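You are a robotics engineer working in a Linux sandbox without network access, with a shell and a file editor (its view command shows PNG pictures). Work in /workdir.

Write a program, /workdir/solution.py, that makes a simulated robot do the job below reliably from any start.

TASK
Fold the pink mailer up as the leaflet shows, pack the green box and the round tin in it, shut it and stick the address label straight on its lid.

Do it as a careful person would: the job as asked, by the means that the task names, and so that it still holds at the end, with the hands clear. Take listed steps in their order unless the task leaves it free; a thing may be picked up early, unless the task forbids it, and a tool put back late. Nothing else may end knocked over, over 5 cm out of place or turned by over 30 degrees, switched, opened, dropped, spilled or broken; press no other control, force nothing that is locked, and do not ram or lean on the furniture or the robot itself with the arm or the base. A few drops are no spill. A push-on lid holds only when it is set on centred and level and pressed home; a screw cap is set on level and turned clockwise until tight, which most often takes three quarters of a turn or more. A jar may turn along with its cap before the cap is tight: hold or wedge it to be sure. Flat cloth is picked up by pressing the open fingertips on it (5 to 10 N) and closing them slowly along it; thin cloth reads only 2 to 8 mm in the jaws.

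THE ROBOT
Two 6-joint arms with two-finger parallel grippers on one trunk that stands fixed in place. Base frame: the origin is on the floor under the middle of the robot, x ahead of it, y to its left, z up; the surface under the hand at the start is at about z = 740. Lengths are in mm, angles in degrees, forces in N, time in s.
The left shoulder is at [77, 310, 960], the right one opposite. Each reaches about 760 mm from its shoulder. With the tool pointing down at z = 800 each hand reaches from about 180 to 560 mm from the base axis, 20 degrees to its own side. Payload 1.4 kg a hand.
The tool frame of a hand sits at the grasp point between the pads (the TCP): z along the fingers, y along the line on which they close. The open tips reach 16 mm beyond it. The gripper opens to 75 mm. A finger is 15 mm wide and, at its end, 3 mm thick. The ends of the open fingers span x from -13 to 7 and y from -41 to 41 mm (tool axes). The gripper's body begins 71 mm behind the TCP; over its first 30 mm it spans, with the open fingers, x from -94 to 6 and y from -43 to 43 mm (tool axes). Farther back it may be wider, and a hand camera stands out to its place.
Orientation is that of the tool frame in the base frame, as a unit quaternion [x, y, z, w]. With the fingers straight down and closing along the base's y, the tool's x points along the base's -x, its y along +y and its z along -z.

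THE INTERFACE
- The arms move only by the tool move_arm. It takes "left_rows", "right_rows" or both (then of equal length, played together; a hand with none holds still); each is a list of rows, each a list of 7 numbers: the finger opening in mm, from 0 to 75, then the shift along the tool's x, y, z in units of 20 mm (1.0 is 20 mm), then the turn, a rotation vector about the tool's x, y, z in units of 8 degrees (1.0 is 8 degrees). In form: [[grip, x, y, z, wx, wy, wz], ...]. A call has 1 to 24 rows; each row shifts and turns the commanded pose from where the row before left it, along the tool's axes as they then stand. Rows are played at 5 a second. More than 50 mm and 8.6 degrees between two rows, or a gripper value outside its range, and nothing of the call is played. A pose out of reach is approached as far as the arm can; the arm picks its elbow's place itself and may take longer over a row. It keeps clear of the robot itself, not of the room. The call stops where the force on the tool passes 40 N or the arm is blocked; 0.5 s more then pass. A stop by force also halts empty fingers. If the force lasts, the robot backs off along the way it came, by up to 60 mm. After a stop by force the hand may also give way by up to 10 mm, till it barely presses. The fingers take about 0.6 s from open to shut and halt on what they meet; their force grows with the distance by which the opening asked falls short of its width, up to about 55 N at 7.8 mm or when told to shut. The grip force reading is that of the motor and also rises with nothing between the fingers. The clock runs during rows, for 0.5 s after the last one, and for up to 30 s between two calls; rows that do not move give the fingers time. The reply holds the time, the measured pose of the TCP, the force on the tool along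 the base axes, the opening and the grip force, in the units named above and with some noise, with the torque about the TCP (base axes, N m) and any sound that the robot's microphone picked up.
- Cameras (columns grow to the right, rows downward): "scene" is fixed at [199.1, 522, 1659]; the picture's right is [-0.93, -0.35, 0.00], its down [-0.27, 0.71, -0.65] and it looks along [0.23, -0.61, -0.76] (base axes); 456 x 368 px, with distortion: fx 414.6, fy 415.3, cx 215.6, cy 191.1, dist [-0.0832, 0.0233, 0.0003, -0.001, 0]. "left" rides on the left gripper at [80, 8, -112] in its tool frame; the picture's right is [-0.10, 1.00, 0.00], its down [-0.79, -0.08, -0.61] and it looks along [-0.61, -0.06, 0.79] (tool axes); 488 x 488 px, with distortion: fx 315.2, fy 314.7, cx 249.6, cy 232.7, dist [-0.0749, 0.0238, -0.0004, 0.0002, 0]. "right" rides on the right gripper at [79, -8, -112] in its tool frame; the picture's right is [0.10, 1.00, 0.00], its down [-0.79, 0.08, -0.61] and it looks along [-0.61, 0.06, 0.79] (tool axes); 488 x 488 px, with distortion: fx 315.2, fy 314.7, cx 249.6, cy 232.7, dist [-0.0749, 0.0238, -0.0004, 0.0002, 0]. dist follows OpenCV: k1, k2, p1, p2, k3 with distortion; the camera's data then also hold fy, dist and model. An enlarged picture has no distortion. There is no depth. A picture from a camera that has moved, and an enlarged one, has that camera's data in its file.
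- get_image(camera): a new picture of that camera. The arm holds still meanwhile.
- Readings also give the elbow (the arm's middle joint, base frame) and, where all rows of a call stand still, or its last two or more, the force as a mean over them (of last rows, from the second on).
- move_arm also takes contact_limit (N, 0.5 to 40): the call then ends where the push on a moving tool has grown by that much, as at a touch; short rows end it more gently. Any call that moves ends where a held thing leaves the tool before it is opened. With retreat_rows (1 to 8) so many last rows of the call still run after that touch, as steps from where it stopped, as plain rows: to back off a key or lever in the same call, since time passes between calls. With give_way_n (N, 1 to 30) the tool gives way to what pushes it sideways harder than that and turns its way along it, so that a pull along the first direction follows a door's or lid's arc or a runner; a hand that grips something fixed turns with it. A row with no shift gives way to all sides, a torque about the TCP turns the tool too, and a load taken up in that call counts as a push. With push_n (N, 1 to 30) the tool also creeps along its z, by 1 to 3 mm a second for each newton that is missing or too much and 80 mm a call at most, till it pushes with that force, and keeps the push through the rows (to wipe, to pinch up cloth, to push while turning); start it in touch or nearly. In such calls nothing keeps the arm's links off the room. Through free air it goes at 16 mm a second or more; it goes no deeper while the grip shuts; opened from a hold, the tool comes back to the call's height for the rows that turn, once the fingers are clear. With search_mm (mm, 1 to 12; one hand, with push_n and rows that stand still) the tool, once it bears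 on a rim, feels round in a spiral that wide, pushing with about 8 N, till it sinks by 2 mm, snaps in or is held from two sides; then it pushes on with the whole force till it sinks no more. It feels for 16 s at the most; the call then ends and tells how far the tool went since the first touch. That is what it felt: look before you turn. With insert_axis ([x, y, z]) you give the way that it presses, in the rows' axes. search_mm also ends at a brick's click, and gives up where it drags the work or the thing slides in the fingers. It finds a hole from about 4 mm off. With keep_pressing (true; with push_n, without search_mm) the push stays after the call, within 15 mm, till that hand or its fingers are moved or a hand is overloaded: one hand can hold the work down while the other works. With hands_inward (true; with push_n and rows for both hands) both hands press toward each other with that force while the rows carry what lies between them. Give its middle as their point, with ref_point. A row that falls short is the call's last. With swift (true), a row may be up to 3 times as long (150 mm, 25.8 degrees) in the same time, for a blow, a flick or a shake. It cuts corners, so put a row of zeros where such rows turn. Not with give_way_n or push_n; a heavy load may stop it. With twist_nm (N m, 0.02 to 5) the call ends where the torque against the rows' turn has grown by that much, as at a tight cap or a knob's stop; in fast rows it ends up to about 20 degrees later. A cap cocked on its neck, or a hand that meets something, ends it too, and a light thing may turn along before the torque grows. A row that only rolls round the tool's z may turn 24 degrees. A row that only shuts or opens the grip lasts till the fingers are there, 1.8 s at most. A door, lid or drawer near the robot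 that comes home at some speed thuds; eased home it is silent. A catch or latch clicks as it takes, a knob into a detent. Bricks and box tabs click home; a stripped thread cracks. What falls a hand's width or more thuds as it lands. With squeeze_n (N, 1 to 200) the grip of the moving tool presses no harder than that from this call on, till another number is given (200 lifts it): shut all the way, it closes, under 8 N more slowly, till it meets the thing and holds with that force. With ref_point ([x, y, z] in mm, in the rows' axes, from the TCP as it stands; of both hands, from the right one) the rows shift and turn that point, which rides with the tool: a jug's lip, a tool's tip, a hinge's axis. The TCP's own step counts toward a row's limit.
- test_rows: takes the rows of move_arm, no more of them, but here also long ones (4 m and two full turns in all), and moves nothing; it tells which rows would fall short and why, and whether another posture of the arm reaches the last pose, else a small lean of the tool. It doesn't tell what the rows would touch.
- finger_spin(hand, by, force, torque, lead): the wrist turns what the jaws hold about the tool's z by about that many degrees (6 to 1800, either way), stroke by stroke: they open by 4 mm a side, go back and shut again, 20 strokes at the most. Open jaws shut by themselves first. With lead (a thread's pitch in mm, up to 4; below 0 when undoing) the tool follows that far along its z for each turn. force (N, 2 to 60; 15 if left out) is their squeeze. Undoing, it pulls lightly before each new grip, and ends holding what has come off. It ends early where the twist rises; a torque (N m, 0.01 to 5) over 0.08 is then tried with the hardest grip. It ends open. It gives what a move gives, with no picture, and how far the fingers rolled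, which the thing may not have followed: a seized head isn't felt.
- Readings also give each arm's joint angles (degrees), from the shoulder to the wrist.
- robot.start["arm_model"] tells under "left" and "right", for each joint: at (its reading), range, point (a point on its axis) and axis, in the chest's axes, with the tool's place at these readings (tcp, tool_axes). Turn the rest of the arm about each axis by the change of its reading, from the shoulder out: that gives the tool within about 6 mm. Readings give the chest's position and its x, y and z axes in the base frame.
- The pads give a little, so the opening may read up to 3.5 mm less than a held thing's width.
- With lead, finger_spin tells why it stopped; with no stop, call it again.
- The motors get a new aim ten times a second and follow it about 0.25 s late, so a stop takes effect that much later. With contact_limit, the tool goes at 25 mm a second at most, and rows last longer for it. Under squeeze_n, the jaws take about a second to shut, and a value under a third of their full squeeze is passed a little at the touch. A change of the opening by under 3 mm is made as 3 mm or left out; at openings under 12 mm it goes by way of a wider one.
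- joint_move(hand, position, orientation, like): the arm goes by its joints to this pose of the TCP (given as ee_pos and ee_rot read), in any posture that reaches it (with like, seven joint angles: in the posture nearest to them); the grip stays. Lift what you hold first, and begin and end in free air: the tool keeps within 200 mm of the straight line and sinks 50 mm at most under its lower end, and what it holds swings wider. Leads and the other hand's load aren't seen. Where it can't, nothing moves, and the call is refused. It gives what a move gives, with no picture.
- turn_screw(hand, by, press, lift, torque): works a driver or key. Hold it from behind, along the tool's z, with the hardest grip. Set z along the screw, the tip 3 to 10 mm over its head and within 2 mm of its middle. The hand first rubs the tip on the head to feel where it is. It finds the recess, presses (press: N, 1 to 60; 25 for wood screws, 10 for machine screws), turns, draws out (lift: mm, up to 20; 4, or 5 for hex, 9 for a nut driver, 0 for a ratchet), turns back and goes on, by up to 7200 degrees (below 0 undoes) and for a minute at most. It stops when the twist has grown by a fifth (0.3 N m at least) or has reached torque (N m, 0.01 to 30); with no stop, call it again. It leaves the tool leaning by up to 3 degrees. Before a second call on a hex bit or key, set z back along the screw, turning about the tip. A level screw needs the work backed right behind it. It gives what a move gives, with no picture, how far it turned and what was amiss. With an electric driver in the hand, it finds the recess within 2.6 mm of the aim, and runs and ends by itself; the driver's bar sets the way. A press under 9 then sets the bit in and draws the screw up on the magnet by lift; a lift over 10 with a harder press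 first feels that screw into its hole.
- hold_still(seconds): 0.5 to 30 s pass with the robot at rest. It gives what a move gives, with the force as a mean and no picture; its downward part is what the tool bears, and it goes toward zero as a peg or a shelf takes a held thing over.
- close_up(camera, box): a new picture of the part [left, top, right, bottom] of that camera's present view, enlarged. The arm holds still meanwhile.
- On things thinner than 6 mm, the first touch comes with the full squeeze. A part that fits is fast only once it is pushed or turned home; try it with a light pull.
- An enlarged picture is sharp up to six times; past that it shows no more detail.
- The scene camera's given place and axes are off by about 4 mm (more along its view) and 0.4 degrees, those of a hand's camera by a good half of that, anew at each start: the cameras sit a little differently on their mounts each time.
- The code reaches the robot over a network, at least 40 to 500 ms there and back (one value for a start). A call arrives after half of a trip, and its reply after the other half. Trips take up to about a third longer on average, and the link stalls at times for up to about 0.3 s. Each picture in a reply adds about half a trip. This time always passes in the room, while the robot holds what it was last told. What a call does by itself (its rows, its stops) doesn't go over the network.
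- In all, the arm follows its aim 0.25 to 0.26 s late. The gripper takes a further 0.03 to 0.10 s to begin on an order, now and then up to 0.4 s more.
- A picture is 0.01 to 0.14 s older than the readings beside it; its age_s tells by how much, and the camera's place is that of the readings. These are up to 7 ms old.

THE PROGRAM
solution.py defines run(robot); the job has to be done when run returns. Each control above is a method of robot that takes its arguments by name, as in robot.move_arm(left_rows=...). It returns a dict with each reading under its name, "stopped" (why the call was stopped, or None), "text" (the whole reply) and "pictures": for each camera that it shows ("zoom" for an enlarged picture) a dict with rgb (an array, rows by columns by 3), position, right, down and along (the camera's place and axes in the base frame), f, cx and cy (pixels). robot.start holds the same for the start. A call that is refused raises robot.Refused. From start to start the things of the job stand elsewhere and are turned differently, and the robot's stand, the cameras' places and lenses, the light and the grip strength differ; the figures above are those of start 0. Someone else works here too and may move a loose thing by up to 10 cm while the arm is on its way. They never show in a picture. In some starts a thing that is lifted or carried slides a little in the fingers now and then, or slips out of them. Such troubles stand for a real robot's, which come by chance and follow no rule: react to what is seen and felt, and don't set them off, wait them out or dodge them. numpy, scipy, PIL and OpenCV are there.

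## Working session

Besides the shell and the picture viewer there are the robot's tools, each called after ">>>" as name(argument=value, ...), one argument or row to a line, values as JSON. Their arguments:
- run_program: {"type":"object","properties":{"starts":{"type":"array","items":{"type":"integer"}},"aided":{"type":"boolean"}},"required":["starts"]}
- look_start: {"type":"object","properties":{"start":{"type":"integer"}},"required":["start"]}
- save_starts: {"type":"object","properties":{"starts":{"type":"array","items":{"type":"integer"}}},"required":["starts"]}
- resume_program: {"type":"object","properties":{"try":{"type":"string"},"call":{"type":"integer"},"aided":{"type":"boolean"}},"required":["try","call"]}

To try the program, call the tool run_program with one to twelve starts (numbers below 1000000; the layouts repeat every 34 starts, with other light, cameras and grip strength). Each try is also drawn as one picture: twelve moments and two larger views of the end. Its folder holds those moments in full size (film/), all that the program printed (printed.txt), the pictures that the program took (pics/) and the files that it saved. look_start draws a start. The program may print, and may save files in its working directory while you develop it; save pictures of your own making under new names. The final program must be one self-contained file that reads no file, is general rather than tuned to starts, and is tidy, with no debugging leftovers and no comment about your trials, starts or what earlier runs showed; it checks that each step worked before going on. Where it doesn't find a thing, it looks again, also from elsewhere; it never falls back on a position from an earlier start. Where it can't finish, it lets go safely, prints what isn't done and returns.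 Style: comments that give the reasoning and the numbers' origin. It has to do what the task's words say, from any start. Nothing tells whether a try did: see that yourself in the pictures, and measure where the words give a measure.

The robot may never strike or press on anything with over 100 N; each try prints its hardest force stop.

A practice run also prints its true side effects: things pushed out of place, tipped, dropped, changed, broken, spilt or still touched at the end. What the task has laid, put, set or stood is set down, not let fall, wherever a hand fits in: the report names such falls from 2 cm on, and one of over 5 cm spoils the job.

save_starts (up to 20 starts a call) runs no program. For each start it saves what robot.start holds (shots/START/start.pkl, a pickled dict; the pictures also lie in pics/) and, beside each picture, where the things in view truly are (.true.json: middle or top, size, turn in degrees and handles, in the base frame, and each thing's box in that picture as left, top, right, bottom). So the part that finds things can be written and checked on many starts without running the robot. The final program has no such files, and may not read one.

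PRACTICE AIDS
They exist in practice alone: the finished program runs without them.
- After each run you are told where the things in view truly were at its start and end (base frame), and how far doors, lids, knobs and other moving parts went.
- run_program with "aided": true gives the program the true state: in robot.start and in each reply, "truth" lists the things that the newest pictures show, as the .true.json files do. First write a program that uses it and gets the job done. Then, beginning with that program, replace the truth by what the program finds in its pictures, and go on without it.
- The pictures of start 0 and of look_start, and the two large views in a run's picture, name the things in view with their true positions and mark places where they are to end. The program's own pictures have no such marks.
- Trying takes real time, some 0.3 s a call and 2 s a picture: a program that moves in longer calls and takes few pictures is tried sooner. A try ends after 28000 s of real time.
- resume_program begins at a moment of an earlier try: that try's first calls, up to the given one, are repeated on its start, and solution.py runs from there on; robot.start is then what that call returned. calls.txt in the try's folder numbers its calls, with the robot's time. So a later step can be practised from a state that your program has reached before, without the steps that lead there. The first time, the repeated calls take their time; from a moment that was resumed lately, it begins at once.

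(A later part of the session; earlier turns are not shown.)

```bash
cd /workdir; cat src/k_job*
```

```text
# ---------------------------------------------------------------------------- the job

def overbent(back):
    """Pressed down by 13 N, the base has the friction to stay where it is."""
    return on_lid(back, 0, press=np.interp(back, [70, 90, 110, 140], [5, 12, 11, 6]), bend=np.interp(back, [70, 100, 140], [120, 330, 560]))


def back_needs(side, back):
    down, leaning = pinch(20, 3)
    holds = [on_base("back", 18)] + ([down.off(0, 0, 45), down, leaning[-1]] if back < 10 else [])
    work = [under_lid(max(back, 12), 0, 142, 14), under_lid(max(back, 12)), under_lid(max(back, 45)), on_lid(85, 0), overbent(100)]
    return [(OTHER[side], at) for at in holds] + [(side, at) for at in work]


def pressing_front(force):
    at = before_front(136, 0)
    return touch(at.tip - at.grip / 2 * at.R[:, 1], at.R, at.grip, -1, force * along(-65))


def front_needs(side):
    holds = [on_lid(62, 0).off(0, 0, 36), on_lid(62, 0), on_base("front", 22)]
    work = [before_front(30, 0).off(-28, 0, 0, out=out) for out in (50, 0)] + [pressing_front(28)]
    return [(OTHER[side], at) for at in holds] + [(side, at) for at in work]


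def ear_needs(side, mailer):
    work = [behind_flap(ear, mailer, angle, 2) for ear in ("back ear", "front ear") for angle in (0, 140)]
    return [(OTHER[side], on_front(0, 5))] + [(side, at) for at in work + [at.off(0, 35, 25) for at in work[::2]]]


UNDER_FLAP = under_side(11, 121, 24, 48, 56, pitch=15)


def beside_lid(back, lid):
    """The way in from the side to the leaning lid."""
    astride = on_lid(back, 60, lid).but(R=held(90, 45, -2)).off(8, 0, 0)
    return [astride.off(0, 80, 25), astride]


def side_needs(side, mailer):
    work = [UNDER_FLAP.off(0, 38, 4), UNDER_FLAP, on_side(28, 70, 0, 4), on_side(90, 0, 0, -3, 19), ROLL_UP[1], ROLL_UP[-1], ROLL_IN[3], on_roll(21, 0, 12)]
    holds = [on_front(0, 5)] + (beside_lid(68, 68) + [on_lid(92, 0, press=7)] if mailer.folds["back"] < 82 else [])
    return [(OTHER[side], at) for at in holds] + [(side, at) for at in work]


def in_box(name, z, grip, pitch):
    """The green box goes in across the middle and is pushed back; the tin goes in before it."""
    return At((2, 0, z), held(90, pitch, 6), grip) if name == "green box" else At((-18, 0, z), held(180, pitch), grip)


def pack_needs():
    return [("left", in_box(name, z, 60, pitch)) for name, pitch in zip(LOOSE, (0, 20)) for z in (5, 100)]


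def on_top(u, v, z=0.0, press=0.0, grip=26):
    return At((u, v, LID_TOP + z), held(90, 6), grip, (0, 0, -press))


LID_TOP = 58.5
TUCK_PITCH = {"left": 30, "right": 15}  # the left hand only holds the tuck, and reaches farther when tipped


def shut_needs():
    wings = [behind_flap("wing", None, angle, 3) for angle in (0, 152)]
    right = [on_tuck(74, 0, 6, 1), SHUTTING[0][-1], SHUTTING[2][-1], SHUTTING[-1][-1], at_label(13, LID_TOP + 3, 0), at_label(-20, LID_TOP + 14, 12)]
    both = [(side, at) for side in SIDES for at in wings + [wings[0].off(0, 35, 22), on_tuck(0, 0, 6, pitch=TUCK_PITCH[side])]]
    return both + [("right", at) for at in right] + [("left", on_top(18, 0, press=8))]


class Job(Planner):
    TRIES = 4

    def __init__(self, robot):
        super().__init__(robot)
        self.holds = dict.fromkeys(SIDES)

    def at(self, side, at):
        return at.into(side, self.mailer.origin, self.mailer.yaw)

    def move(self, side, way, speed=120, **options):
        """Plays a way that is given for the left hand in the mailer's axes."""
        self.go(side, [self.at(side, at) for at in way], speed, **options)

    def reach(self, side, way, speed=120, **options):
        """Like move, but from wherever the hand is."""
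        self.travel(side, self.at(side, way[0]))
        self.move(side, way[1:], speed, **options)

    def fold(self, side, name):
        return self.mailer.folds[name if name in PANELS else f"{side} {name}"]

    def expect(self, side, folds):
        self.mailer = self.mailer.folded({name if name in PANELS else f"{side} {name}": angle for name, angle in folds.items()})

    def look(self, side, az=125):
        self.face(side, self.mailer.at(20, 0, 30), az, 15, distance=400)
        self.measure([self.hands.view(side)])

    # ------------------------------------------------------------------------ holding

    def let_go(self, side):
        if self.holds[side]:
            here = self.hands.goal[side]
            wide = here.grip if here.grip > 20 else 36
            leaving = [here.off(0, 0, 10, out=20, grip=wide), here.off(0, 0, 15, out=80, grip=wide)]
            if self.holds[side] == "tuck":
                leaving = [here.off(*self.mailer.R @ [0, 62 * SIGN[side], 18], grip=wide)]
            self.go(side, [here.off(), here.off(grip=wide)] + leaving, squeeze_n=200)
            self.holds[side] = None

    def hold_base(self, side, at):
        self.let_go(side)
        self.reach(side, [at.off(0, 0, 25, out=50), at.off(0, 0, 14)])
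        self.holds[side] = "base"
        self.move(side, [at.off(0, 0, -1), at], 40)

    def hold_front(self, side):
        if self.holds[side] != "front":
            self.let_go(side)
            angle = min(self.fold(side, "front"), 90) - 2
            self.reach(side, [on_front(30, 0, angle).off(out=75), on_front(30, 0, angle)])
            self.holds[side] = "front"
            self.move(side, [on_front(20, 0, angle), on_front(0, 0, angle), on_front(0, 5), on_front(0, 5)], squeeze_n=200)
            self.expect(side, {"front": 88})
            if not 0.8 < self.hands.width(side) < 5:
                raise Failed("the front wall is not in the jaws")

    def hold_lid(self, side):
        """Takes the lid from the side, and draws it nearly upright."""
        self.let_go(side)
        back = min(self.fold(side, "back"), 84)
        self.reach(side, beside_lid(back, back + self.fold(side, "lid")))
        self.holds[side] = "lid"
        self.move(side, [on_lid(min(back + 6, 90), 30).but(R=held(90, 45, -6))] + [on_lid(min(back + 14, 90), 0)] * 2, squeeze_n=200)
        if not 0.8 < self.hands.width(side) < 5:
            raise Failed("the lid is not in the jaws")

    def hold_tuck(self, side):
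        if self.holds[side] != "tuck":
            self.let_go(side)
            holding = on_tuck(0, 0, 6, pitch=TUCK_PITCH[side])
            astride = At((self.mailer.spot("tuck", 251, 26) - self.mailer.origin) @ self.mailer.R, holding.R, 40)
            self.reach(side, [astride.off(0, 62, 14), astride])
            self.holds[side] = "tuck"
            self.move(side, [astride.but(grip=0)] * 3 + [holding], squeeze_n=200)
            self.expect(side, {"lid": 90 - self.fold(side, "back"), "tuck": 0})
            if not 0.8 < self.hands.width(side) < 5:
                raise Failed("the tuck flap is not in the jaws")

    def stand_by(self, side):
        """Takes a hand out of the other one's way."""
        self.let_go(side)
        if SIGN[side] * (self.hands.goal[side].tip - self.mailer.origin) @ self.mailer.R[:, 1] < 190:
            self.face(side, self.mailer.at(0, SIGN[side] * 160, 0), 120, 15)

    # ------------------------------------------------------------------------ making room

    def find(self, name):
        """Looks at a thing from near by, and all round the bench if it is not where it was seen last."""
        side, last = "right" if name == "label" else "left", self.bench.blocks.get(name)
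        targets = [vec(x, SIGN[side] * y, TABLE) for x, y in ((470, 260), (600, 200), (330, 300), (560, 380), (450, 100), (380, 450))]
        targets = ([last.centre] if last else []) + targets
        for _ in range(10):
            if not targets:
                break
            target = targets.pop(0)
            self.face(side, target, 170, 12, distance=330)
            view = self.hands.view(side)
            block = spot(view, colour_masks(view, self.table[side]), name)
            if block and block.misfit < 1.5:
                self.bench.note(name, block)
                if norm(block.centre - target) < 40:
                    return block
                targets.insert(0, block.centre)
        raise Failed(f"the {name} is nowhere to be seen")

    def slide(self, name, room):
        if any(self.holds.values()):
            self.recover()
        self.stand_by("right")
        block = self.find(name)
        at, shift = self.best_slide(name, room)
        self.travel("left", at.off(0, 0, 40))
        self.go("left", [at.off(0, 0, 10)])
        self.go("left", [at.off(), at], 40)
        # The soft arm trails by about a centimetre under the thing's friction.
        shift = shift + 8 * unit(shift)
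        self.go("left", [at.but(tip=at.tip + shift)], 70)
        here = self.hands.pose("left")[0]
        self.go("left", [at.but(tip=here).off(0, 0, 8), at.but(tip=here).off(0, 0, 50)])
        block.centre[:2] = here[:2]
        self.find(name)

    def choose(self, options, first=None):
        """Of several ways to do a piece of work, {hand: needs}, the best one and the place for it;
        `first` tells what each needs where the mailer is now. Loose things in the way are slid aside."""
        def best(skip):
            plans = [(side, *self.best_place(needs, skip)) for side, needs in options.items()]
            return min([(cost + self.cost_here(first[side] if first else [], skip), side, place) for side, place, cost in plans])

        for _ in range(3):
            cost, side, place = best(())
            if cost < 40:
                break
            freed, other, there = best(LOOSE)
            if freed > cost - 25:
                break
            room = self.room(there, options[other])
            self.slide(min((name for name in LOOSE if name in self.bench.blocks), key=lambda name: self.bench.blocks[name].gap(room)), room)
        return side, place

    def lay_out(self):
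        """Gives the hand that is to lift the lid. If neither can where the blank lies, it is dragged.
        The fingertips slip on it a little, so that may take several goes."""
        for _ in range(4):
            options = {side: back_needs(side, self.fold(side, "back")) for side in SIDES}
            cost, side = min((self.cost_here(needs), side) for side, needs in options.items())
            if cost < 45:
                break
            hold = on_base("back", 10)
            side, place = self.choose(options, {side: [(OTHER[side], hold)] for side in SIDES})
            if norm(place - self.mailer.place) > 1:
                holder = OTHER[side]
                self.stand_by(side)
                self.hold_base(holder, hold)
                start, goal = self.at(holder, hold), hold.into(holder, *level(place))
                drag = 2 * unit(goal.tip - start.tip)
                self.go(holder, [start.but(push=start.push + drag)])
                self.haul(holder, goal.but(push=goal.push + drag), 60, 5)
                self.mailer = self.mailer.placed(*(0.85 * place + 0.15 * self.mailer.place))
                self.let_go(holder)
                self.look(holder)
        return side

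    def shift(self, side, hold, place):
        """Moves the mailer, which the hand holds in this way, just clear of the table. Tells whether it did."""
        if norm(place - self.mailer.place) < 1:
            return False
        self.move(side, [hold.off(0, 0, 2)])
        self.mailer = self.mailer.placed(*place)
        self.move(side, [hold.off(0, 0, 2)] * 3, 80)
        return True

    def carry(self, side, needs):
        """The hand takes the front wall, and carries the mailer to where the work can be done."""
        place = self.choose({side: needs})[1]
        self.stand_by(OTHER[side])
        self.hold_front(side)
        if self.shift(side, on_front(0), place):
            self.move(side, [on_front(0, 5)])

    # ------------------------------------------------------------------------ folding

    def pinch_up(self, side):
        """The bite holds only if the outer fingertip stands right on the table, so the hand's tilt is varied."""
        for tilt in (1.5, 3, 0, 4.5):
            down, leaning = pinch(20, tilt)
            self.reach(side, [down.off(0, 0, 45), down.off(0, 0, 28)], squeeze_n=200)
            self.move(side, [down.off(0, 0, 14)], 40)
            self.holds[side] = "edge"
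            self.move(side, [down.off(0, 0, 2), down], 40)
            self.move(side, [down.but(grip=grip) for grip in (68, 62, 62)])
            self.move(side, leaning, 40)
            self.peek()
            if self.hands.reply[side + "_grip_force"] > 2:
                return
            self.let_go(side)
            self.look(side, 110)
        raise Failed("the blank's edge slips out of the jaws")

    def lift_lid(self, side, angle):
        """One hand gets a finger under the lid, raises it to this angle, and takes hold of it."""
        holder, start = OTHER[side], min(max(self.fold(side, "back"), 12), angle - 12)
        beside = under_lid(start, 0, 142, 14)
        self.reach(side, [beside.off(0, 10, 50), beside])
        if self.fold(side, "back") < 10:
            self.pinch_up(holder)
        self.holds[side] = "lid"
        self.move(side, [beside, under_lid(start, 0, 100, 12), under_lid(start, 0, 60, 8)], 80)
        if self.holds[holder]:
            self.go(holder, [self.hands.goal[holder].but(grip=66)] * 2)
        self.hold_base(holder, on_base("back", 18))
        self.peek()
        self.move(side, [under_lid(back) for back in np.r_[np.arange(start, angle - 9, 4), angle - 8]], 60)
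        self.peek()
        holding = on_lid(angle - 6, 0, angle, bend=150)
        self.move(side, [holding.off(-10, 0, 0, grip=20)] + [holding] * 3, 60)
        if not 0.8 < self.hands.width(side) < 5:
            raise Failed("the lid is not in the jaws")

    def overbend(self, side, angle, most, seconds):
        """The hand that holds the lid at this angle bends the back wall over, and comes back."""
        self.move(side, [overbent(back) for back in np.r_[np.arange(angle, most, 10), most]], 80)
        self.hands.wait(seconds)
        self.peek()
        self.move(side, [on_lid(back, 0, press=2, bend=4 * (back - 70)) for back in np.arange(most - 15, angle, -15)] + [on_lid(angle - 3, 0, angle)], 80)

    def raise_back(self):
        side = self.lay_out()
        holder = OTHER[side]
        self.let_go(holder)
        self.look(holder, 110)
        # The lower the lid is taken, the farther it stays from the holder's wrist.
        angle = next((angle for angle in (70, 78) if self.cost_here([(side, on_lid(angle - 6, 0, angle))]) < 25), 85)
        self.lift_lid(side, angle)
        self.stand_by(holder)
        most = next((most for most in (140, 125, 112) if self.cost_here([(side, overbent(most))]) < 40), 100)
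        holding = on_lid(angle - 3, 0, angle)
        if most < 140:
            # What the crease keeps of this bend spares the mailer the strain while it is moved.
            self.overbend(side, angle, most, 3)
            self.expect(side, {"back": angle - 6, "lid": 6})
            place = self.choose({side: [(side, at) for at in (holding, overbent(100), overbent(140))]})[1]
            if not self.holds[side]:
                return
            self.shift(side, holding.off(0, 0, 8), place)
            self.peek()
        self.overbend(side, angle, 140, 12)
        self.move(side, [holding.but(grip=50)] * 2 + [holding.off(0, 80, 25, grip=50)])
        self.holds[side] = None
        self.expect(side, {"back": 68, "lid": 0})
        self.look(side, 110)

    def raise_front(self):
        back, lid, front = (self.mailer.folds[name] for name in ("back", "lid", "front"))
        side, place = self.choose({side: front_needs(side) for side in SIDES},
                                  {side: [(OTHER[side], at) for at in beside_lid(back, back + lid)] for side in SIDES})
        holder, start = OTHER[side], max(front, 30)
        self.stand_by(side)
        self.hold_lid(holder)
        # Lifted by its lid, the mailer sags by some 5 degrees; a finger then fits under the front wall.
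        level_hold = on_lid(back - 3, 0, back + lid - 6)
        lifted = level_hold.off(0, 0, max(36 - 57.5 * sind(front), 3))
        self.move(holder, [on_lid(82, 0).off(0, 0, 15)], 80)
        self.mailer = self.mailer.placed(*place)
        self.move(holder, [lifted] * 2, 80)
        self.peek()
        clear = before_front(start, 0).off(-np.interp(start, [30, 55], [28, 7]), 0, 0)
        self.reach(side, [clear.off(out=50), clear, before_front(start, 0, 1)], 80)
        self.holds[side] = "edge"
        self.move(holder, [level_hold, level_hold.but(grip=50)], 60)
        self.peek()
        self.hold_base(holder, on_base("front", 22))
        self.peek()

        def against(angle):
            return before_front(angle, np.interp(angle, [30, 50, 90, 135], [2.5, 4, 5, 6]))

        self.move(side, [against(angle) for angle in np.arange(start, 134, 5)] + [against(136)], 60)
        self.peek()
        self.move(side, [pressing_front(force) for force in (12, 20, 28, 28)])
        self.hands.wait(10)
        self.peek()
        leaving = [before_front(angle, 0) for angle in (95, 80, 70)]
        self.move(side, [against(angle) for angle in (136, 125, 110)] + leaving + [leaving[-1].off(0, 0, 50)], 60)
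        self.holds[side] = None
        self.expect(side, {"front": 85})
        self.let_go(holder)
        self.look(side, 150)

    def sweep(self, side, flap, most, force, seconds):
        """Sweeps an ear or a wing inward with the shut fingers."""
        start = max(self.fold(side, flap), 0)
        behind = behind_flap(flap, self.mailer, start, gap=11)
        self.reach(side, [behind.off(0, 35, 70), behind.off(0, 35, 22), behind])
        self.holds[side] = "edge"
        angles = [start + 5] + [angle for angle in np.linspace(15, most, 9) if angle > start + 8]
        self.move(side, [behind_flap(flap, self.mailer, angle, np.interp(angle - start, [0, 30, 135], [0.5, 0.8 * force, force])) for angle in angles], 60)
        self.hands.wait(seconds)
        leaving = [behind_flap(flap, self.mailer, angle) for angle in (120, 100, 80, 65)]
        self.move(side, leaving + [leaving[-1].off(0, 45, 25), leaving[-1].off(0, 60, 75)], 80)
        self.holds[side] = None
        self.expect(side, {flap: 85})

    def fold_ears(self, side):
        self.carry(OTHER[side], ear_needs(side, self.mailer))
        self.look(side)
        for ear, most in (("back ear", 145), ("front ear", 140)):
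            if self.fold(side, ear) < 70:
                self.sweep(side, ear, most, 2, 6)
                self.look(side)

    def bend_side(self, side):
        """Lifts the side flap and bends the two creases of the wall's top."""
        holder = OTHER[side]
        self.carry(holder, side_needs(side, self.mailer))
        self.look(side, 160)
        if self.fold(side, "outer") < 25:
            # With the mailer lifted, a finger fits under the flap.
            held_down = self.hands.goal[holder]
            self.reach(side, [UNDER_FLAP.off(0, 38, 74), UNDER_FLAP.off(0, 38, 4)])
            self.go(holder, [held_down.off(0, 0, 33)])
            self.holds[side] = "edge"
            self.move(side, [UNDER_FLAP], 60)
            self.go(holder, [held_down.off(), held_down], 50)
            self.move(side, [under_side(outer, 121, 24, 46, 44, 1.5) for outer in (20, 32, 44)] + [under_side(45, WALL, -2, 45, 40, 1.5)], 80)
            outer = 45
        else:
            outer = min(self.fold(side, "outer"), 70)
            self.reach(side, [on_side(outer, 0, 44).off(out=85), on_side(outer, 0, 36)], 80)
            self.holds[side] = "edge"
        self.move(side, [on_side(outer, 0, 0)] * 4, squeeze_n=30)
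        self.move(side, [on_side(38, 30, 0, 3), on_side(28, 70, 0, 4), on_side(50, 40, 0, -1), on_side(70, 20, 0, -2, 19), on_side(90, 0, 0, -3, 19)], 70)
        self.move(side, [on_side(70, 15, 0), on_side(50, 28, 0), on_side(50, 28, 30), on_side(50, 28, 30).off(out=75)], squeeze_n=200)
        self.holds[side] = None
        self.expect(side, {"outer": 46, "top": 30})
        self.look(side, 160)

    def roll_side(self, side):
        holder = OTHER[side]
        self.carry(holder, side_needs(side, self.mailer))
        # The back ear goes into the wall only with the back wall upright; the first wall then keeps it so.
        if self.fold(side, "back") < 82:
            self.let_go(holder)
            self.look(holder)
            self.hold_lid(holder)
            self.move(holder, [on_lid(92, 0, press=7)], 50)
            self.expect(side, {"back": 90, "lid": 0})
        self.look(side, 160)
        self.reach(side, ROLL_UP, 80)
        self.holds[side] = "wall"
        self.move(side, ROLL_IN[:4], 50)
        self.move(side, ROLL_IN[4:] + [on_roll(16, 0)] * 2, squeeze_n=50)
        # A light grip slides down the walls and takes the inner one's tabs home.
        self.move(side, [on_roll(16, 22), on_roll(26, 22)])
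        self.move(side, [on_roll(26, 0)] * 5, squeeze_n=6)
        self.move(side, [on_roll(21, 0, 12)] * 2, 30)
        self.move(side, [on_roll(21, 26), on_roll(90, 26).off(-6, 0, 0)], squeeze_n=200)
        self.holds[side] = None
        self.expect(side, {"outer": 90, "top": 85, "inner": 95, "back ear": 90, "front ear": 90})
        self.let_go(holder)
        self.look(side, 160)

    # ------------------------------------------------------------------------ packing and shutting

    def pack(self, name):
        if self.best_place(pack_needs())[1] != self.place_costs(self.mailer.place[None], pack_needs(), ())[0]:
            self.carry("right", pack_needs())
        self.stand_by("right")
        self.find(name)
        for _ in range(2):
            if self.best_grip(name)[2] > 45:
                self.slide(name, self.outline(self.mailer.place))
        self.look("left")
        block = self.find(name)
        grip, pitch, _ = self.best_grip(name)
        self.travel("left", grip.off(0, 0, 70))
        self.go("left", [grip.off(0, 0, 26), grip], 80)
        self.go("left", [grip.but(grip=0)] * 5, squeeze_n=15)
        self.holds["left"] = name
        if not 36 < self.hands.width("left") < 47:
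            raise Failed(f"the {name} is not in the jaws")
        del self.bench.blocks[name]
        self.go("left", [grip.off(0, 0, 70, grip=0)])
        self.load["left"] = balls((np.outer([-0.5, 0, 0.5], rz(block.yaw)[:, 0]) * (block.size[0] - block.size[1]) + 5 * UP) @ grip.R + TIP * UP, 24)
        self.reach("left", [in_box(name, 105, 0, pitch), in_box(name, 30, 0, pitch), in_box(name, 7, 0, pitch)], 80)
        self.load["left"] = np.zeros((0, 4))
        if self.hands.width("left") < 36:
            raise Failed(f"the {name} slipped out")
        self.move("left", [in_box(name, 7, 56, pitch)] * 3 + [in_box(name, 32, 56, pitch)], squeeze_n=200)
        if name == "green box":
            stick = At((-28, 0, 10), held(90), 0)
            self.move("left", [in_box(name, 32, 0, pitch), stick.off(0, 0, 22), stick])
            self.move("left", [At((5, 0, 10), held(90, 0, 8), 0, (2, 0, 0))], 60)
            self.move("left", [stick.off(18, 0, 2), stick.off(18, 0, 90)])
        else:
            self.move("left", [in_box(name, 100, 56, pitch)])
        self.holds["left"] = None
        self.packed.add(name)
        self.look("left")

    def fold_wing(self, side):
        holder = OTHER[side]
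        if self.holds[holder] != "tuck":
            self.stand_by(side)
            self.look(holder)
            self.hold_tuck(holder)
        self.look(side)
        self.sweep(side, "wing", 152, 3, 4)
        self.look(side)

    def bend_tuck(self):
        self.stand_by("left")
        self.hold_tuck("right")
        self.move("right", [on_tuck(tuck, 0, 6, min(tuck / 16, 1)) for tuck in (8, 16, 30, 45, 60, 74)], 60)
        self.hands.wait(4)
        self.move("right", [on_tuck(60, 0, 3, 0.5), on_tuck(45, 0), on_tuck(45, 30), on_tuck(45, 30).off(out=40)], 80)
        self.holds["right"] = None
        self.expect("right", {"tuck": 43})
        self.look("right", 110)

    def shut(self):
        self.stand_by("left")
        lid, tuck = self.fold("right", "lid") + self.fold("right", "back") - 90, self.fold("right", "tuck")
        self.reach("right", [over_ridge(lid, tuck, 5, 60).off(0, 0, 30), over_ridge(lid, tuck, 2, 60).off(0, 0, 4)], 80)
        self.holds["right"] = "ridge"
        for way in SHUTTING:
            self.move("right", way, 40)
        self.hands.wait(3)
        self.move("right", [SHUTTING[-1][-1].off(0, 0, z) for z in (0, 25, 70)], 60)
        self.holds["right"] = None
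        self.expect("right", {"lid": 90, "tuck": 90, "left wing": 90, "right wing": 90})
        self.look("right", 110)

    def stick_label(self):
        self.stand_by("left")
        label = self.find("label")

        def at_feeder(depth, z, grip, lean):
            return at_label(depth, z, grip, lean).into("right", label.centre, label.yaw)

        def on_mailer(depth, z, grip, lean=60):
            return at_label(depth + 1, LID_TOP + z, grip, lean)

        # The flatter the hand lies the less it bends the label, but the nearer its wrist comes to the stand.
        lean = min((60, 52, 45, 40), key=lambda lean: self.strain("right", at_feeder(-22, 2, 30, lean), ("label", "feeder")) - lean / 2)
        self.travel("right", at_feeder(-24, 25, 30, lean))
        self.go("right", [at_feeder(-22, 2, 30, lean), at_feeder(12, 2, 30, lean)], 60)
        self.go("right", [at_feeder(12, 3, grip, lean) for grip in (15, 0, 0)], squeeze_n=200)
        self.go("right", [at_feeder(8, 25, 0, lean), at_feeder(-5, 70, 0, lean)], 50)
        self.reach("right", [on_mailer(12, 85, 0), on_mailer(25, 50, 0), on_mailer(24, 38, 0)], 50)
        self.move("right", [on_mailer(17, 22, 0), on_mailer(13, 8, 0), on_mailer(12, 3, 0)], 40)
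        # The glue holds on to the lower finger, so the other hand keeps the label down while that one leaves.
        self.reach("left", [on_top(18, 50, 80), on_top(18, 0, 25)])
        self.move("left", [on_top(18, 0), on_top(18, 0, press=8)], 40)
        self.move("right", [on_mailer(15, 8, 12)] * 3, 40)
        self.move("right", [on_mailer(4, 9, 12), on_mailer(-8, 10, 12), on_mailer(-20, 14, 12), on_mailer(-25, 50, 12, 50)], 30)
        self.stand_by("right")
        for v in (0, 19, -19):
            self.move("left", [on_top(18, v, 12), on_top(22, v), on_top(22, v, press=4), on_top(-22, v, press=4), on_top(-22, v), on_top(-22, v, 12)], 60)
        self.move("left", [on_top(-10, 0, 70)])
        self.labelled = True
        self.look("left")

    # ------------------------------------------------------------------------ all of it

    def look_round(self):
        sights = self.learn_arms()[0]
        views = [view for view, _ in sights]
        self.table = {side: table_colour([view for view in views if view.side == side]) for side in SIDES}
        for side in SIDES:
            for x, y, az, pitch in ((560, 250, 165, 22), (430, 330, 180, 5)):
                self.face(side, vec(x, SIGN[side] * y, TABLE), az, pitch, distance=400)
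                views.append(self.hands.view(side))
        masks = [colour_masks(view, self.table[view.side]) for view in views]
        things = {}
        for name in THINGS:
            found = [block for block in (spot(view, mask, name) for view, mask in zip(views, masks)) if block]
            if found:
                things[name] = min(found, key=lambda block: block.misfit + block.range / 300)
        self.bench = survey(views, masks, self.mailer, things)
        self.packed, self.labelled = set(), False

    def insist(self, what, done, attempt, *args):
        """Tries a step until the pictures show it done."""
        for _ in range(self.TRIES):
            if done():
                return
            try:
                attempt(*args)
            except Failed as why:
                print(f"{what}: {why}")
                self.recover()
        if not done():
            raise Failed(what)

    def recover(self):
        for side in SIDES:
            with suppress(Failed):
                self.let_go(side)
            self.holds[side], self.load[side] = None, np.zeros((0, 4))
        self.stand_by("right")
        self.look("left")

    def steps(self):
        fold = self.fold
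        yield "raising the back wall", lambda: fold("left", "back") > 55, self.raise_back
        yield "raising the front wall", lambda: fold("left", "front") > 78, self.raise_front
        for side in SIDES:
            yield f"folding the {side} ears in", lambda: min(fold(side, "back ear"), fold(side, "front ear")) >= 70, self.fold_ears, side
        for side in SIDES[::-1]:
            yield f"bending the {side} flap", lambda: fold(side, "outer") > 30 and fold(side, "top") + fold(side, "inner") > 12, self.bend_side, side
            yield f"rolling the {side} wall", lambda: fold(side, "outer") > 82, self.roll_side, side
        for name in LOOSE:
            yield f"packing the {name}", lambda: name in self.packed, self.pack, name
        yield "placing the mailer", lambda: self.ready, self.make_ready
        for side in SIDES[::-1]:
            yield f"folding the {side} wing in", lambda: fold(side, "wing") > 82, self.fold_wing, side
        yield "bending the tuck flap", lambda: fold("right", "tuck") > 35, self.bend_tuck
        yield "shutting the lid", lambda: fold("right", "back") + fold("right", "lid") > 174, self.shut
        yield "sticking the label on", lambda: self.labelled, self.stick_label

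    ready = False

    def make_ready(self):
        self.carry("right", shut_needs())
        self.let_go("right")
        self.ready = True
```

```bash
cd /workdir; cat src/c_model* src/d_see* src/i_worker*
```

```text
# ---------------------------------------------------------------------------- the mailer
# Its own axes: u runs towards the lid, v to the left, z up, from the table under the base's middle.

CARD = 2.8  # thickness of the board


class Panel:
    """A convex piece of the flat blank, hinged to its parent along a line through `hinge`."""

    def __init__(self, parent, hinge, out, outline):
        self.parent, self.hinge, self.out = parent, vec(*hinge, CARD / 2), vec(*out, 0)
        self.axis = cross(self.out, UP)
        corners = np.c_[outline, np.full(len(outline), CARD / 2)]
        if cross(corners, np.roll(corners, -1, 0))[:, 2].sum() < 0:
            corners = corners[::-1]
        sides = np.roll(corners, -1, 0) - corners
        self.corners, self.normals = corners, unit(cross(sides, UP))
        self.offsets = (corners * self.normals).sum(1)
        steps = [(k, (np.arange(n) + 0.5) / n) for k, n in enumerate(np.round(norm(sides) / 6).astype(int)) if n]
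        self.rim = np.vstack([corners[k] + np.outer(f, sides[k]) for k, f in steps])
        self.rim_normals = np.vstack([np.tile(self.normals[k], (len(f), 1)) for k, f in steps])
        face = grid(np.arange(-108, 270, 18), np.arange(-207, 210, 18), [CARD / 2])
        self.face = face[self.beside(face) < -2]

    def beside(self, points):
        """How far points of the flat blank lie outside this panel."""
        return (points @ self.normals.T - self.offsets).max(-1)


def blank():
    """The panels, measured on pictures of the flat blank."""
    def both(half):
        return half + [(u, -v) for u, v in half[::-1]]

    rounding = [(250 + 18.5 * cosd(a), 54 + 18.5 * sind(a)) for a in np.linspace(90, 0, 5)]
    panels = {
        "base": Panel(None, (0, 0), (1, 0), both([(-54, 88.3), (54, 88.3)])),
        "front": Panel("base", (-54, 0), (-1, 0), both([(-111.5, 85.3), (-54, 85.3)])),
        "back": Panel("base", (54, 0), (1, 0), both([(54, 85.3), (111.8, 85.3)])),
        "lid": Panel("back", (112, 0), (1, 0), both([(112, 77.5), (216, 77.5)])),
        "tuck": Panel("lid", (216, 0), (1, 0), both([(216, 72.5)] + rounding)),
    }
    ear = [(57, 85.3), (57, 131), (61, 135), (94.5, 135), (108.5, 110.3), (110.3, 85.3)]
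    wing = [(114, 77.5), (119, 92), (126, 102), (136, 110.5), (159, 126), (193, 126), (209, 77.5)]
    for side, s in SIGN.items():
        for name, parent, crease, outline in (
                ("front ear", "front", 85, [(-u, v) for u, v in ear]),
                ("back ear", "back", 85, ear),
                ("wing", "lid", 77, wing),
                ("outer", "base", 88.3, [(-55.5, 88.3), (-55.5, 146.3), (55.5, 146.3), (55.5, 88.3)]),
                ("top", side + " outer", 146.3, [(-51.2, 146.3), (-51, 153.1), (51, 153.1), (51.2, 146.3)]),
                ("inner", side + " top", 153.1, [(-51, 153.1), (-48.4, 209.4), (48.4, 209.4), (51, 153.1)])):
            panels[f"{side} {name}"] = Panel(parent, (0, s * crease), (0, s), [(u, s * v) for u, v in outline])
    for name, panel in panels.items():
        # A rim point is on a cut edge unless the panel's parent or child goes on from there.
        kin = [p for n, p in panels.items() if n == panel.parent or p.parent == name]
        panel.cut = np.min([p.beside(panel.rim + panel.rim_normals) for p in kin], 0) > 0
        panel.line = [name] + (panels[panel.parent].line if panel.parent else [])
    return panels


PANELS = blank()


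class Mailer:
    """Where the mailer's base lies, and how far each crease is folded (degrees from flat)."""

    def __init__(self, origin, R, folds=None):
        self.origin, self.R = np.array(origin, float), R
        self.folds = {name: 0.0 for name in PANELS} | (folds or {})
        self.yaw = atand(R[1, 0], R[0, 0])
        # For each panel (R, t), which take a point of the flat blank to where it now is.
        self.frames = {}
        creases = turn([panel.axis * self.folds[name] for name, panel in PANELS.items()])
        for (name, panel), crease in zip(PANELS.items(), creases):
            Q, t = self.frames.get(panel.parent, (R, self.origin))
            self.frames[name] = Q @ crease, t + (Q - Q @ crease) @ panel.hinge

    def folded(self, folds):
        return Mailer(self.origin, self.R, self.folds | folds)

    def placed(self, x, y, yaw):
        return Mailer((x, y, TABLE), rz(yaw), self.folds)

    @property
    def place(self):
        return vec(*self.origin[:2], self.yaw)

    def at(self, *point):
        return self.origin + self.R @ point

    def spot(self, name, u, v):
        """Where this point of the flat blank now is."""
        R, t = self.frames[name]
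        return R @ [u, v, CARD / 2] + t

    def points(self, kind):
        """All the panels' rim or face points."""
        return np.vstack([getattr(PANELS[name], kind) @ R.T + t for name, (R, t) in self.frames.items()])

    def gap(self, spheres):
        gaps = []
        for name, (R, t) in self.frames.items():
            p = (spheres[..., :3] - t) @ R
            gaps.append(np.hypot(np.maximum(PANELS[name].beside(p), 0), p[..., 2] - CARD / 2) - spheres[..., 3])
        return np.min(gaps, 0).min(-1) - CARD / 2

    def hits(self, eye, points):
        """For each panel and point: how far before the point the ray from the eye meets the panel
        (below 0: behind the point; NaN: it misses)."""
        out = []
        for name, (R, t) in self.frames.items():
            start, way = (eye - t) @ R, (points - eye) @ R
            share = (CARD / 2 + np.sign(start[2]) * CARD / 2 - start[2]) / (way[:, 2] + 1e-9)
            inside = (PANELS[name].beside(start + share[:, None] * way) < 0) & (share > 0)
            out.append(np.where(inside, (1 - share) * norm(way), np.nan))
        return np.array(out)

    def edges(self, eye):
        """Where pink ends, seen from the eye: along the silhouette, and on both sides of a cut edge,
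        whose flutes are cream. Gives points, ways out of the pink, and each one's panel number."""
        rim, out, face, cut, owner = (np.concatenate(part) for part in zip(*[
            (p.rim @ R.T + t, p.rim_normals @ R.T, np.tile(R[:, 2], (len(p.rim), 1)), p.cut, np.full(len(p.rim), k))
            for k, (p, (R, t)) in enumerate(zip(PANELS.values(), self.frames.values()))]))
        sight = unit(eye - rim)
        facing = (face * sight).sum(1)
        near = rim + face * np.sign(facing)[:, None] * CARD / 2
        far = 2 * rim - near
        across = unit(cross(cross(face, out), sight))
        across *= np.sign((across * out).sum(1))[:, None]
        others = np.arange(len(PANELS))[:, None] != owner
        shown = ~((self.hits(eye, near) > 2) & others).any(0) & (np.abs(facing) > 0.2)
        cream = cut & ((out * sight).sum(1) > 0.45)
        beyond = np.where(others, self.hits(eye, np.where(cream[:, None], far, near) + 2.5 * across), np.nan)
        backed, covered = np.isfinite(beyond).any(0), (beyond > -2.5).any(0)
        first, second = shown & (cream | ~backed) & ~covered, shown & cream & backed & ~covered
        return (np.vstack([near[first], far[second]]), np.vstack([across[first], -across[second]]),
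                np.r_[owner[first], owner[second]])


# ---------------------------------------------------------------------------- seeing

def sample(image, pixels, outside=0.0):
    return map_coordinates(image, np.moveaxis(pixels[..., ::-1], -1, 0), order=1, cval=outside)


def pick(mask, pixels):
    """The mask's values at the nearest pixels; 0 outside the picture."""
    k = (pixels + 1.5).clip(0, np.array(mask.shape[::-1]) + 1).astype(int)
    return np.pad(mask, 1)[k[..., 1], k[..., 0]]


class View:
    """A picture, the place of its camera, and the robot's spheres that may hide things in it."""

    def __init__(self, picture, robot):
        self.rgb = np.asarray(picture["rgb"])
        self.eye = np.array(picture["position"], float)
        self.R = Rotation.from_matrix(np.array([picture[k] for k in ("right", "down", "along")]).T).as_matrix()
        self.focal = vec(picture["f"], picture.get("fy", picture["f"]))
        self.middle = vec(picture["cx"], picture["cy"])
        self.dist = np.array(picture.get("dist", np.zeros(5)), float)
        self.robot = robot
        # Red plus blue over green tells the board from the table, the wall and white paper
        # in any light: it reads 0.19 to 0.35 of red plus green on the board and under 0.06 on those.
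        # In an overexposed picture red cannot pass 255, which leaves less of the difference.
        r, g, b = cv2.split(cv2.GaussianBlur(self.rgb.astype(np.float32), (0, 0), 0.7))
        self.tint = r + b - 2 * g
        room = 0.62 * np.maximum(255 - g, 9)
        self.pink = (self.tint > np.minimum(0.115 * (r + g), room)) & (r - g > np.minimum(18, room)) & (b > 0.8 * g)
        # The gripper, the stand and the feeder are nearly black, and may hide the board's edge.
        dark = cv2.erode((np.maximum(r, g) < 85).astype(np.uint8), np.ones((5, 5)))
        self.dark = cv2.dilate(dark, np.ones((13, 13))) > 0
        self.border = None

    def project(self, points):
        d = (points - self.eye) @ self.R
        xy = (d[..., :2] / np.maximum(d[..., 2:], 1e-3)).clip(-1.5, 1.5)
        k1, k2, p1, p2, _ = self.dist
        r2 = (xy ** 2).sum(-1, keepdims=True)
        xy = xy * (1 + k1 * r2 + k2 * r2 ** 2 + 2 * (xy @ [p2, p1])[..., None]) + r2 * [p2, p1]
        return xy * self.focal + self.middle

    def onto(self, pixels, z):
        """The points at height z that these pixels show."""
        xy = cv2.undistortPoints(((pixels - self.middle) / self.focal).reshape(-1, 1, 2), np.eye(3), self.dist)
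        rays = np.c_[xy[:, 0], np.ones(len(xy))] @ self.R.T
        return self.eye + rays * (z - self.eye[2]) / np.minimum(rays[:, 2:], -1e-3)

    def within(self, pixels):
        return ((pixels > 3) & (pixels < np.array(self.rgb.shape[1::-1]) - 4)).all(-1)

    def sees(self, points, margin=5):
        """Which points are in the picture, and not behind the robot or within margin of its outline."""
        rays, centres = points - self.eye, self.robot[:, :3] - self.eye
        along = unit(rays) @ centres.T
        near = (centres ** 2).sum(1) - along ** 2 < (self.robot[:, 3] + margin * np.minimum(along / 200, 1)) ** 2
        pixels = self.project(points)
        return self.within(pixels) & ~pick(self.dark, pixels) & ~(near & (along > 25) & (along < norm(rays)[:, None] + 5)).any(1)

    def contour(self):
        """The border of the pink, to a part of a pixel: points and ways out of it."""
        if self.border is None:
            mask = self.pink.astype(np.uint8)
            pixels = np.argwhere((mask > cv2.erode(mask, cv2.getStructuringElement(cv2.MORPH_CROSS, (3, 3)))) & ~self.dark)[:, ::-1]
            soft = cv2.GaussianBlur(mask.astype(np.float32), (0, 0), 1.3)
            ways = -unit(np.stack([cv2.Sobel(soft, -1, *d)[pixels[:, 1], pixels[:, 0]] for d in ((1, 0), (0, 1))], -1))
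            steps = np.arange(-2.5, 3.6, 0.5)
            profile = sample(self.tint, pixels[:, None] + steps[:, None] * ways[:, None])
            fall = profile[:, :-2] - profile[:, 2:]
            weight = np.maximum(fall - 0.5 * fall.max(1, keepdims=True), 1e-6)
            points = pixels + (weight @ steps[1:-1] / weight.sum(1))[:, None] * ways
            self.border = np.vstack([points, [-1e3, -1e3]]), np.vstack([ways, [1, 0]])
        return self.border


def search(views, mailer, places):
    """Of these places (x, y, yaw), the one where the most of the mailer falls on pink."""
    local = (mailer.points("face") - mailer.origin) @ mailer.R
    points = local @ inverse(rz(places[:, 2])) + np.c_[places[:, :2], np.full(len(places), mailer.origin[2])][:, None]
    score = np.zeros(len(places))
    for view in views:
        # A miss counts double, unless the robot may be in the way there.
        value = np.where(view.pink, 1, -2).astype(np.int8)
        hidden = view.dark.astype(np.uint8)
        for pixel, depth, radius in zip(view.project(view.robot[:, :3]), (view.robot[:, :3] - view.eye) @ view.R[:, 2], view.robot[:, 3]):
            if depth > 25:
                cv2.circle(hidden, pixel.astype(int).tolist(), int(view.focal[0] * (radius + 4) / depth), 1, -1)
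        score += pick(np.where((hidden > 0) & ~view.pink, 0, value), view.project(points)).sum(1)
    return mailer.placed(*places[score.argmax()])


def around(place, reach, step, swing, turn_step):
    shifts = np.arange(-reach, reach + 0.1, step)
    return place + grid(shifts, shifts, np.arange(-swing, swing + 0.1, turn_step))


def fit(views, guess, loose=None, free=(8, 8, 0.3, 0.1, 0.1, 4), gates=(12, 9, 6, 4, 3, 2, 1.5)):
    """Moves the model until its edges lie on those in the pictures. `free` is how far the guess may
    be off (shift, then turn, along x, y, z), `loose` the same for named creases; edges are matched
    within the gates (mm). The result has `support`, the share of its visible edges that was found,
    `found`, their number, and `doubt`, the covariance of the pose and those creases."""
    loose = loose or {}
    prior = 1 / np.r_[free, list(loose.values())] ** 2
    moves = np.array([[name in panel.line for name in loose] for panel in PANELS.values()]).reshape(len(PANELS), -1)
    x, mailer = np.zeros(len(prior)), guess
    for gate in gates:
        normal, pull, misses = np.diag(prior), -prior * x, []
        for view in views:
            points, ways, owner = mailer.edges(view.eye)
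            keep = view.sees(points)
            points, ways, owner = points[keep], ways[keep], owner[keep]
            pixels = view.project(points)
            step = view.project(points + ways) - pixels
            scale, (border, border_ways) = norm(step), view.contour()
            # Nearest in place and direction: a quarter turn counts like twice the gate.
            weight = 1.4 * gate * (np.median(scale) if len(scale) else 1)
            far, nearest = cKDTree(np.c_[border, weight * border_ways]).query(np.c_[pixels, weight * unit(step)])
            slope = np.stack([((view.project(points + d) - pixels) * border_ways[nearest]).sum(1) for d in np.eye(3)], -1)
            slope = np.maximum((slope * ways).sum(1), 0.3 * scale)
            miss = ((border[nearest] - pixels) * border_ways[nearest]).sum(1) / slope
            miss = np.where(far < 1.6 * gate * scale + 1.5, miss, 99)
            columns = [ways, np.radians(cross(points - mailer.origin, ways))]
            for k, name in enumerate(loose):
                R, t = mailer.frames[name]
                lever = cross(points - R @ PANELS[name].hinge - t, ways) @ (R @ PANELS[name].axis)
                columns.append(np.radians(lever * moves[owner, k])[:, None])
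            J = np.hstack(columns)
            trust = np.maximum(1 - (miss / (1.6 * gate)) ** 2, 0) ** 2 / (0.7 + gate / 4) ** 2
            normal, pull = normal + (J.T * trust) @ J, pull + J.T @ (trust * miss)
            misses.append(miss)
        x = x + np.linalg.solve(normal, pull)
        mailer = Mailer(guess.origin + x[:3], turn(x[3:6]) @ guess.R,
                        guess.folds | {name: guess.folds[name] + d for name, d in zip(loose, x[6:])})
    misses = np.abs(np.concatenate(misses))
    mailer.found = (misses < 1.6).sum()
    mailer.support, mailer.doubt = mailer.found / max(len(misses), 1), np.linalg.inv(normal)
    return mailer


# ---------------------------------------------------------------------------- getting about

def mirrored(side, az, pitch=0.0, lean=0.0):
    """held() for the left hand, or its mirror image for the right."""
    return held(SIGN[side] * az, pitch, SIGN[side] * lean)


def shortfall(value, wanted):
    return np.maximum(wanted - value, 0)


class Worker:
    """The hands, with what is known of the mailer and the bench, and safe ways to move them."""

    def __init__(self, robot):
        self.hands, self.mailer = Hands(robot), None
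        self.bench = Bench(np.full(len(Bench.CELLS), 90.0))
        self.load = {side: np.zeros((0, 4)) for side in SIDES}  # spheres of what a hand holds, in its axes

    def gaps(self, side, q, grip):
        """An arm's gaps to the table, the stand, the other arm, the bench's things and the mailer."""
        chain = self.hands.arm[side].real(q)
        load = self.load[side][:, :3] @ inverse(chain[1]) + chain[0][:, None]
        spheres = np.concatenate([hand_at(*chain[:2], grip), np.dstack([load, np.tile(self.load[side][:, 3], (len(q), 1))]),
                                  links_at(*chain)], 1)
        return np.stack([(spheres[..., 2] - spheres[..., 3]).min(1) - TABLE,
                         body_gap(arm_at(self.hands.arm[side].chain(q), grip)),
                         sphere_gap(spheres, self.hands.spheres(OTHER[side])) - 10,
                         self.bench.gap(spheres),
                         self.mailer.gap(spheres) if self.mailer else np.full(len(q), 99)], 1)

    def play(self, tracks, **options):
        """Plays tracks to their end. Card that springs out of the jaws stops a call like a thing that is
        lost; then both hands take their ways up again, and the pictures tell later what came of it."""
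        hands = self.hands
        for _ in range(4):
            ways = {side: tracks[side].way if side in tracks else [hands.goal[side]] for side in SIDES}
            left, why = hands.play(tracks, **options)
            if not why:
                for side in tracks:
                    if not hands.goal[side].push.any() and self.gaps(side, hands.joints(side)[None], [hands.width(side)]).min() > 3:
                        hands.retrim(side)
                return
            if "left the tool" not in why:
                break
            done = max(len(track.way) for track in tracks.values()) - left
            tracks = {side: hands.track(side, way[min(done, len(way) - 1):], 200) for side, way in ways.items()}
        raise Failed(why)

    def go(self, side, way, speed=120, **options):
        self.play({side: self.hands.track(side, way, speed)}, **options)

    def haul(self, side, at, speed, within):
        """Goes to a point against friction. What the soft arm falls short by is added to its aim."""
        lead = np.zeros(3)
        for _ in range(4):
            self.go(side, [at.but(tip=at.tip + lead)], speed)
            miss = (at.tip - self.hands.pose(side)[0]) * [1, 1, 0]
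            if norm(miss) < within:
                break
            lead += miss * min(1, 15 / norm(miss))

    def travel(self, side, goal):
        """Takes a hand through free air, by its joints: directly, or by a detour if that is clearer."""
        hands, arm, start = self.hands, self.hands.arm[side], self.hands.goal[side]
        best = None
        for x, y, z in ((0, 0, 0), (0, 0, 50), (0, 60, 40), (0, 0, 120), (0, 130, 70), (50, 60, 100), (-60, 60, 110),
                        (0, 70, 190), (0, 200, 140), (60, 0, 200)):
            detour = [start.off(x, SIGN[side] * y, z), goal.off(x, SIGN[side] * y, z)]
            for vias in ([detour[:1], detour[1:], detour] if z else [[]]):
                way = [start] + vias + [goal]
                corners = arm.solve(stack(way, "tip"), stack(way, "R"))
                if vias and arm.margin(corners[1:-1]).min() < 2:
                    continue
                # A row takes at most 45 mm, or 11 degrees of a joint.
                steps = np.maximum(norm(np.diff(stack(way, "tip"), axis=0)) / 45, np.abs(np.diff(corners, axis=0)).max(1) / 11)
                marks = np.r_[0, np.cumsum(np.ceil(steps + 1e-3))]
                rows = np.arange(marks[-1] + 1)
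                q = np.stack([np.interp(rows, marks, joint) for joint in corners.T], 1)
                grip = np.interp(rows, [0, marks[-1]], [start.grip, goal.grip])
                # 25 mm all round, but near its ends no more than they have.
                gaps = self.gaps(side, q, grip)
                wanted = np.minimum(np.minimum(gaps[0] + 5 * rows[:, None], gaps[-1] + 5 * rows[::-1, None]) - 3, 25)
                lack = shortfall(gaps, wanted).max()
                if best is None or len(rows) + 1.5 * lack < best[0]:
                    best = len(rows) + 1.5 * lack, lack, q[1:], grip[1:], shortfall(gaps, np.minimum(wanted, 0)).max()
            if best[1] < 4:
                break
        _, _, q, grip, clash = best
        if clash > 5 or arm.margin(q[-1]) < 0:
            raise Failed(f"the {side} hand has no free way to {np.round(goal.tip)}")
        p, R = arm.real(q)[:2]
        self.play({side: Track(arm, [At(*pose) for pose in zip(p + TIP * R[..., 2], R, grip)][:-1] + [goal.off()], q)})
        if side in hands.adrift:
            hands.anchor(side)

    def face(self, side, target, az, pitch, lean=0, distance=340):
        """Takes a hand to a free pose, as near to this one as may be, from which its camera sees the
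        target. The gripper fills the picture's lower part, so the aim is 24 degrees off the tool's axis."""
        k = grid([0, -20, 20], [1, 0.6, 0.2], [1, 0.85, 1.2], [0, -60, 60], [0, 60, 120])
        R = mirrored(side, az + k[:, 0], pitch * k[:, 1], lean * k[:, 1])
        tips = target + np.c_[k[:, 3], SIGN[side] * k[:, 4], 0 * k[:, 4]]
        tips -= apply(R, vec(80, 0, -112 - TIP) + np.outer(distance * k[:, 2], [-0.41, 0, 0.91]))
        q = self.hands.arm[side].solve(tips, R)
        cost = np.abs(k - k[0]) @ [0.15, 10, 15, 0.06, 0.06] + 3 * shortfall(self.hands.arm[side].margin(q), 8)
        near = cost.argsort()[:60]
        lack = shortfall(self.gaps(side, q[near], np.full(len(near), 75.0)), 25).sum(1)
        best = near[(cost[near] + 2 * lack).argmin()]
        with suppress(Failed):  # the view from where the hand gets to may still serve
            self.travel(side, At(tips[best], R[best], 75))

    def park(self, side):
        self.travel(side, At((270, 390 * SIGN[side], TABLE + 220), mirrored(side, 180, 8), 75))

    def find_blank(self):
        """Looks for the flat blank all over the bench with both hands' cameras, if need be from
        several places. Gives the sights that show it."""
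        places = grid(np.arange(170, 500, 22), np.arange(-220, 240, 22), np.arange(-56, 57, 8))
        for x, y, az in ((300, 210, 105), (240, 230, 135), (370, 230, 95), (300, 330, 95)):
            for side in sorted(SIDES, key=lambda side: SIGN[side] * self.hands.goal[side].tip[1]):
                self.travel(side, At((x, SIGN[side] * y, TABLE + 230), mirrored(side, az, 10), 75))
            views = [self.hands.view(side) for side in SIDES]
            for view in views:
                self.mailer = search([view], Mailer((0, 0, TABLE), np.eye(3)), places)
                if self.sight(view)[1].support > 0.7:
                    return [self.sight(view) for view in views]
        raise Failed("the flat mailer is nowhere to be seen")

    def sight(self, view):
        """A hand's view with the flat blank fitted to it, free in all six ways."""
        guess = search([view], self.mailer, around(self.mailer.place, 40, 8, 6, 3))
        return view, fit([view], guess, free=(25, 25, 25, 5, 5, 5), gates=(20, 16, 12, 9, 6, 4, 3, 2, 1.5))

    def settle(self, sights):
        """Calibrates the arms with these sights, and fits the blank to each of them anew."""
        place, misfits = calibrate(self.hands.arm, [s for s in sights if s[1].support > 0.6], self.mailer.place)
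        self.mailer = self.mailer.placed(*place)
        for k, (view, _) in enumerate(sights):
            view.eye, view.R = self.hands.arm[view.side].camera(view.joints, view.mount)
            sights[k] = view, fit([view], self.mailer, free=(25, 25, 25, 5, 5, 5))
        for side in SIDES:
            self.hands.goal[side] = At(*self.hands.pose(side), self.hands.goal[side].grip)
        return misfits

    def learn_arms(self):
        """The hands lie degrees off from where the motors read them. The flat blank is a pattern of known
        size, so views of it from postures like those of the work tell the joints' errors."""
        hands, sights = self.hands, self.find_blank()
        self.settle(sights)
        self.bench = Bench(90 + 2 * ((Bench.CELLS - self.mailer.at(270, 0, 0)) @ self.mailer.R[:, 0]).clip(0))

        def watch(sides):
            for side in sides:
                self.face(side, self.mailer.at(30, 60 * SIGN[side], 0), 115, 18, distance=380)

        for side in SIDES:
            self.park(OTHER[side])
            for pose in ((90, 32, -28), (100, 3, -35), (60, 12, 5), (90, 32, 35), (100, 0, 45), (135, 10, 15),
                         (180, 8, 30), (185, 22, 0), (180, 12, -42)):
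                self.face(side, self.mailer.at(45, 0, 0), *pose)
                sights.append(self.sight(hands.view(side)))
            self.settle(sights)
        self.park("right")
        watch(SIDES)
        sights += [self.sight(hands.view(side)) for side in SIDES]
        self.settle(sights)
        return sights, self.settle(sights)
```

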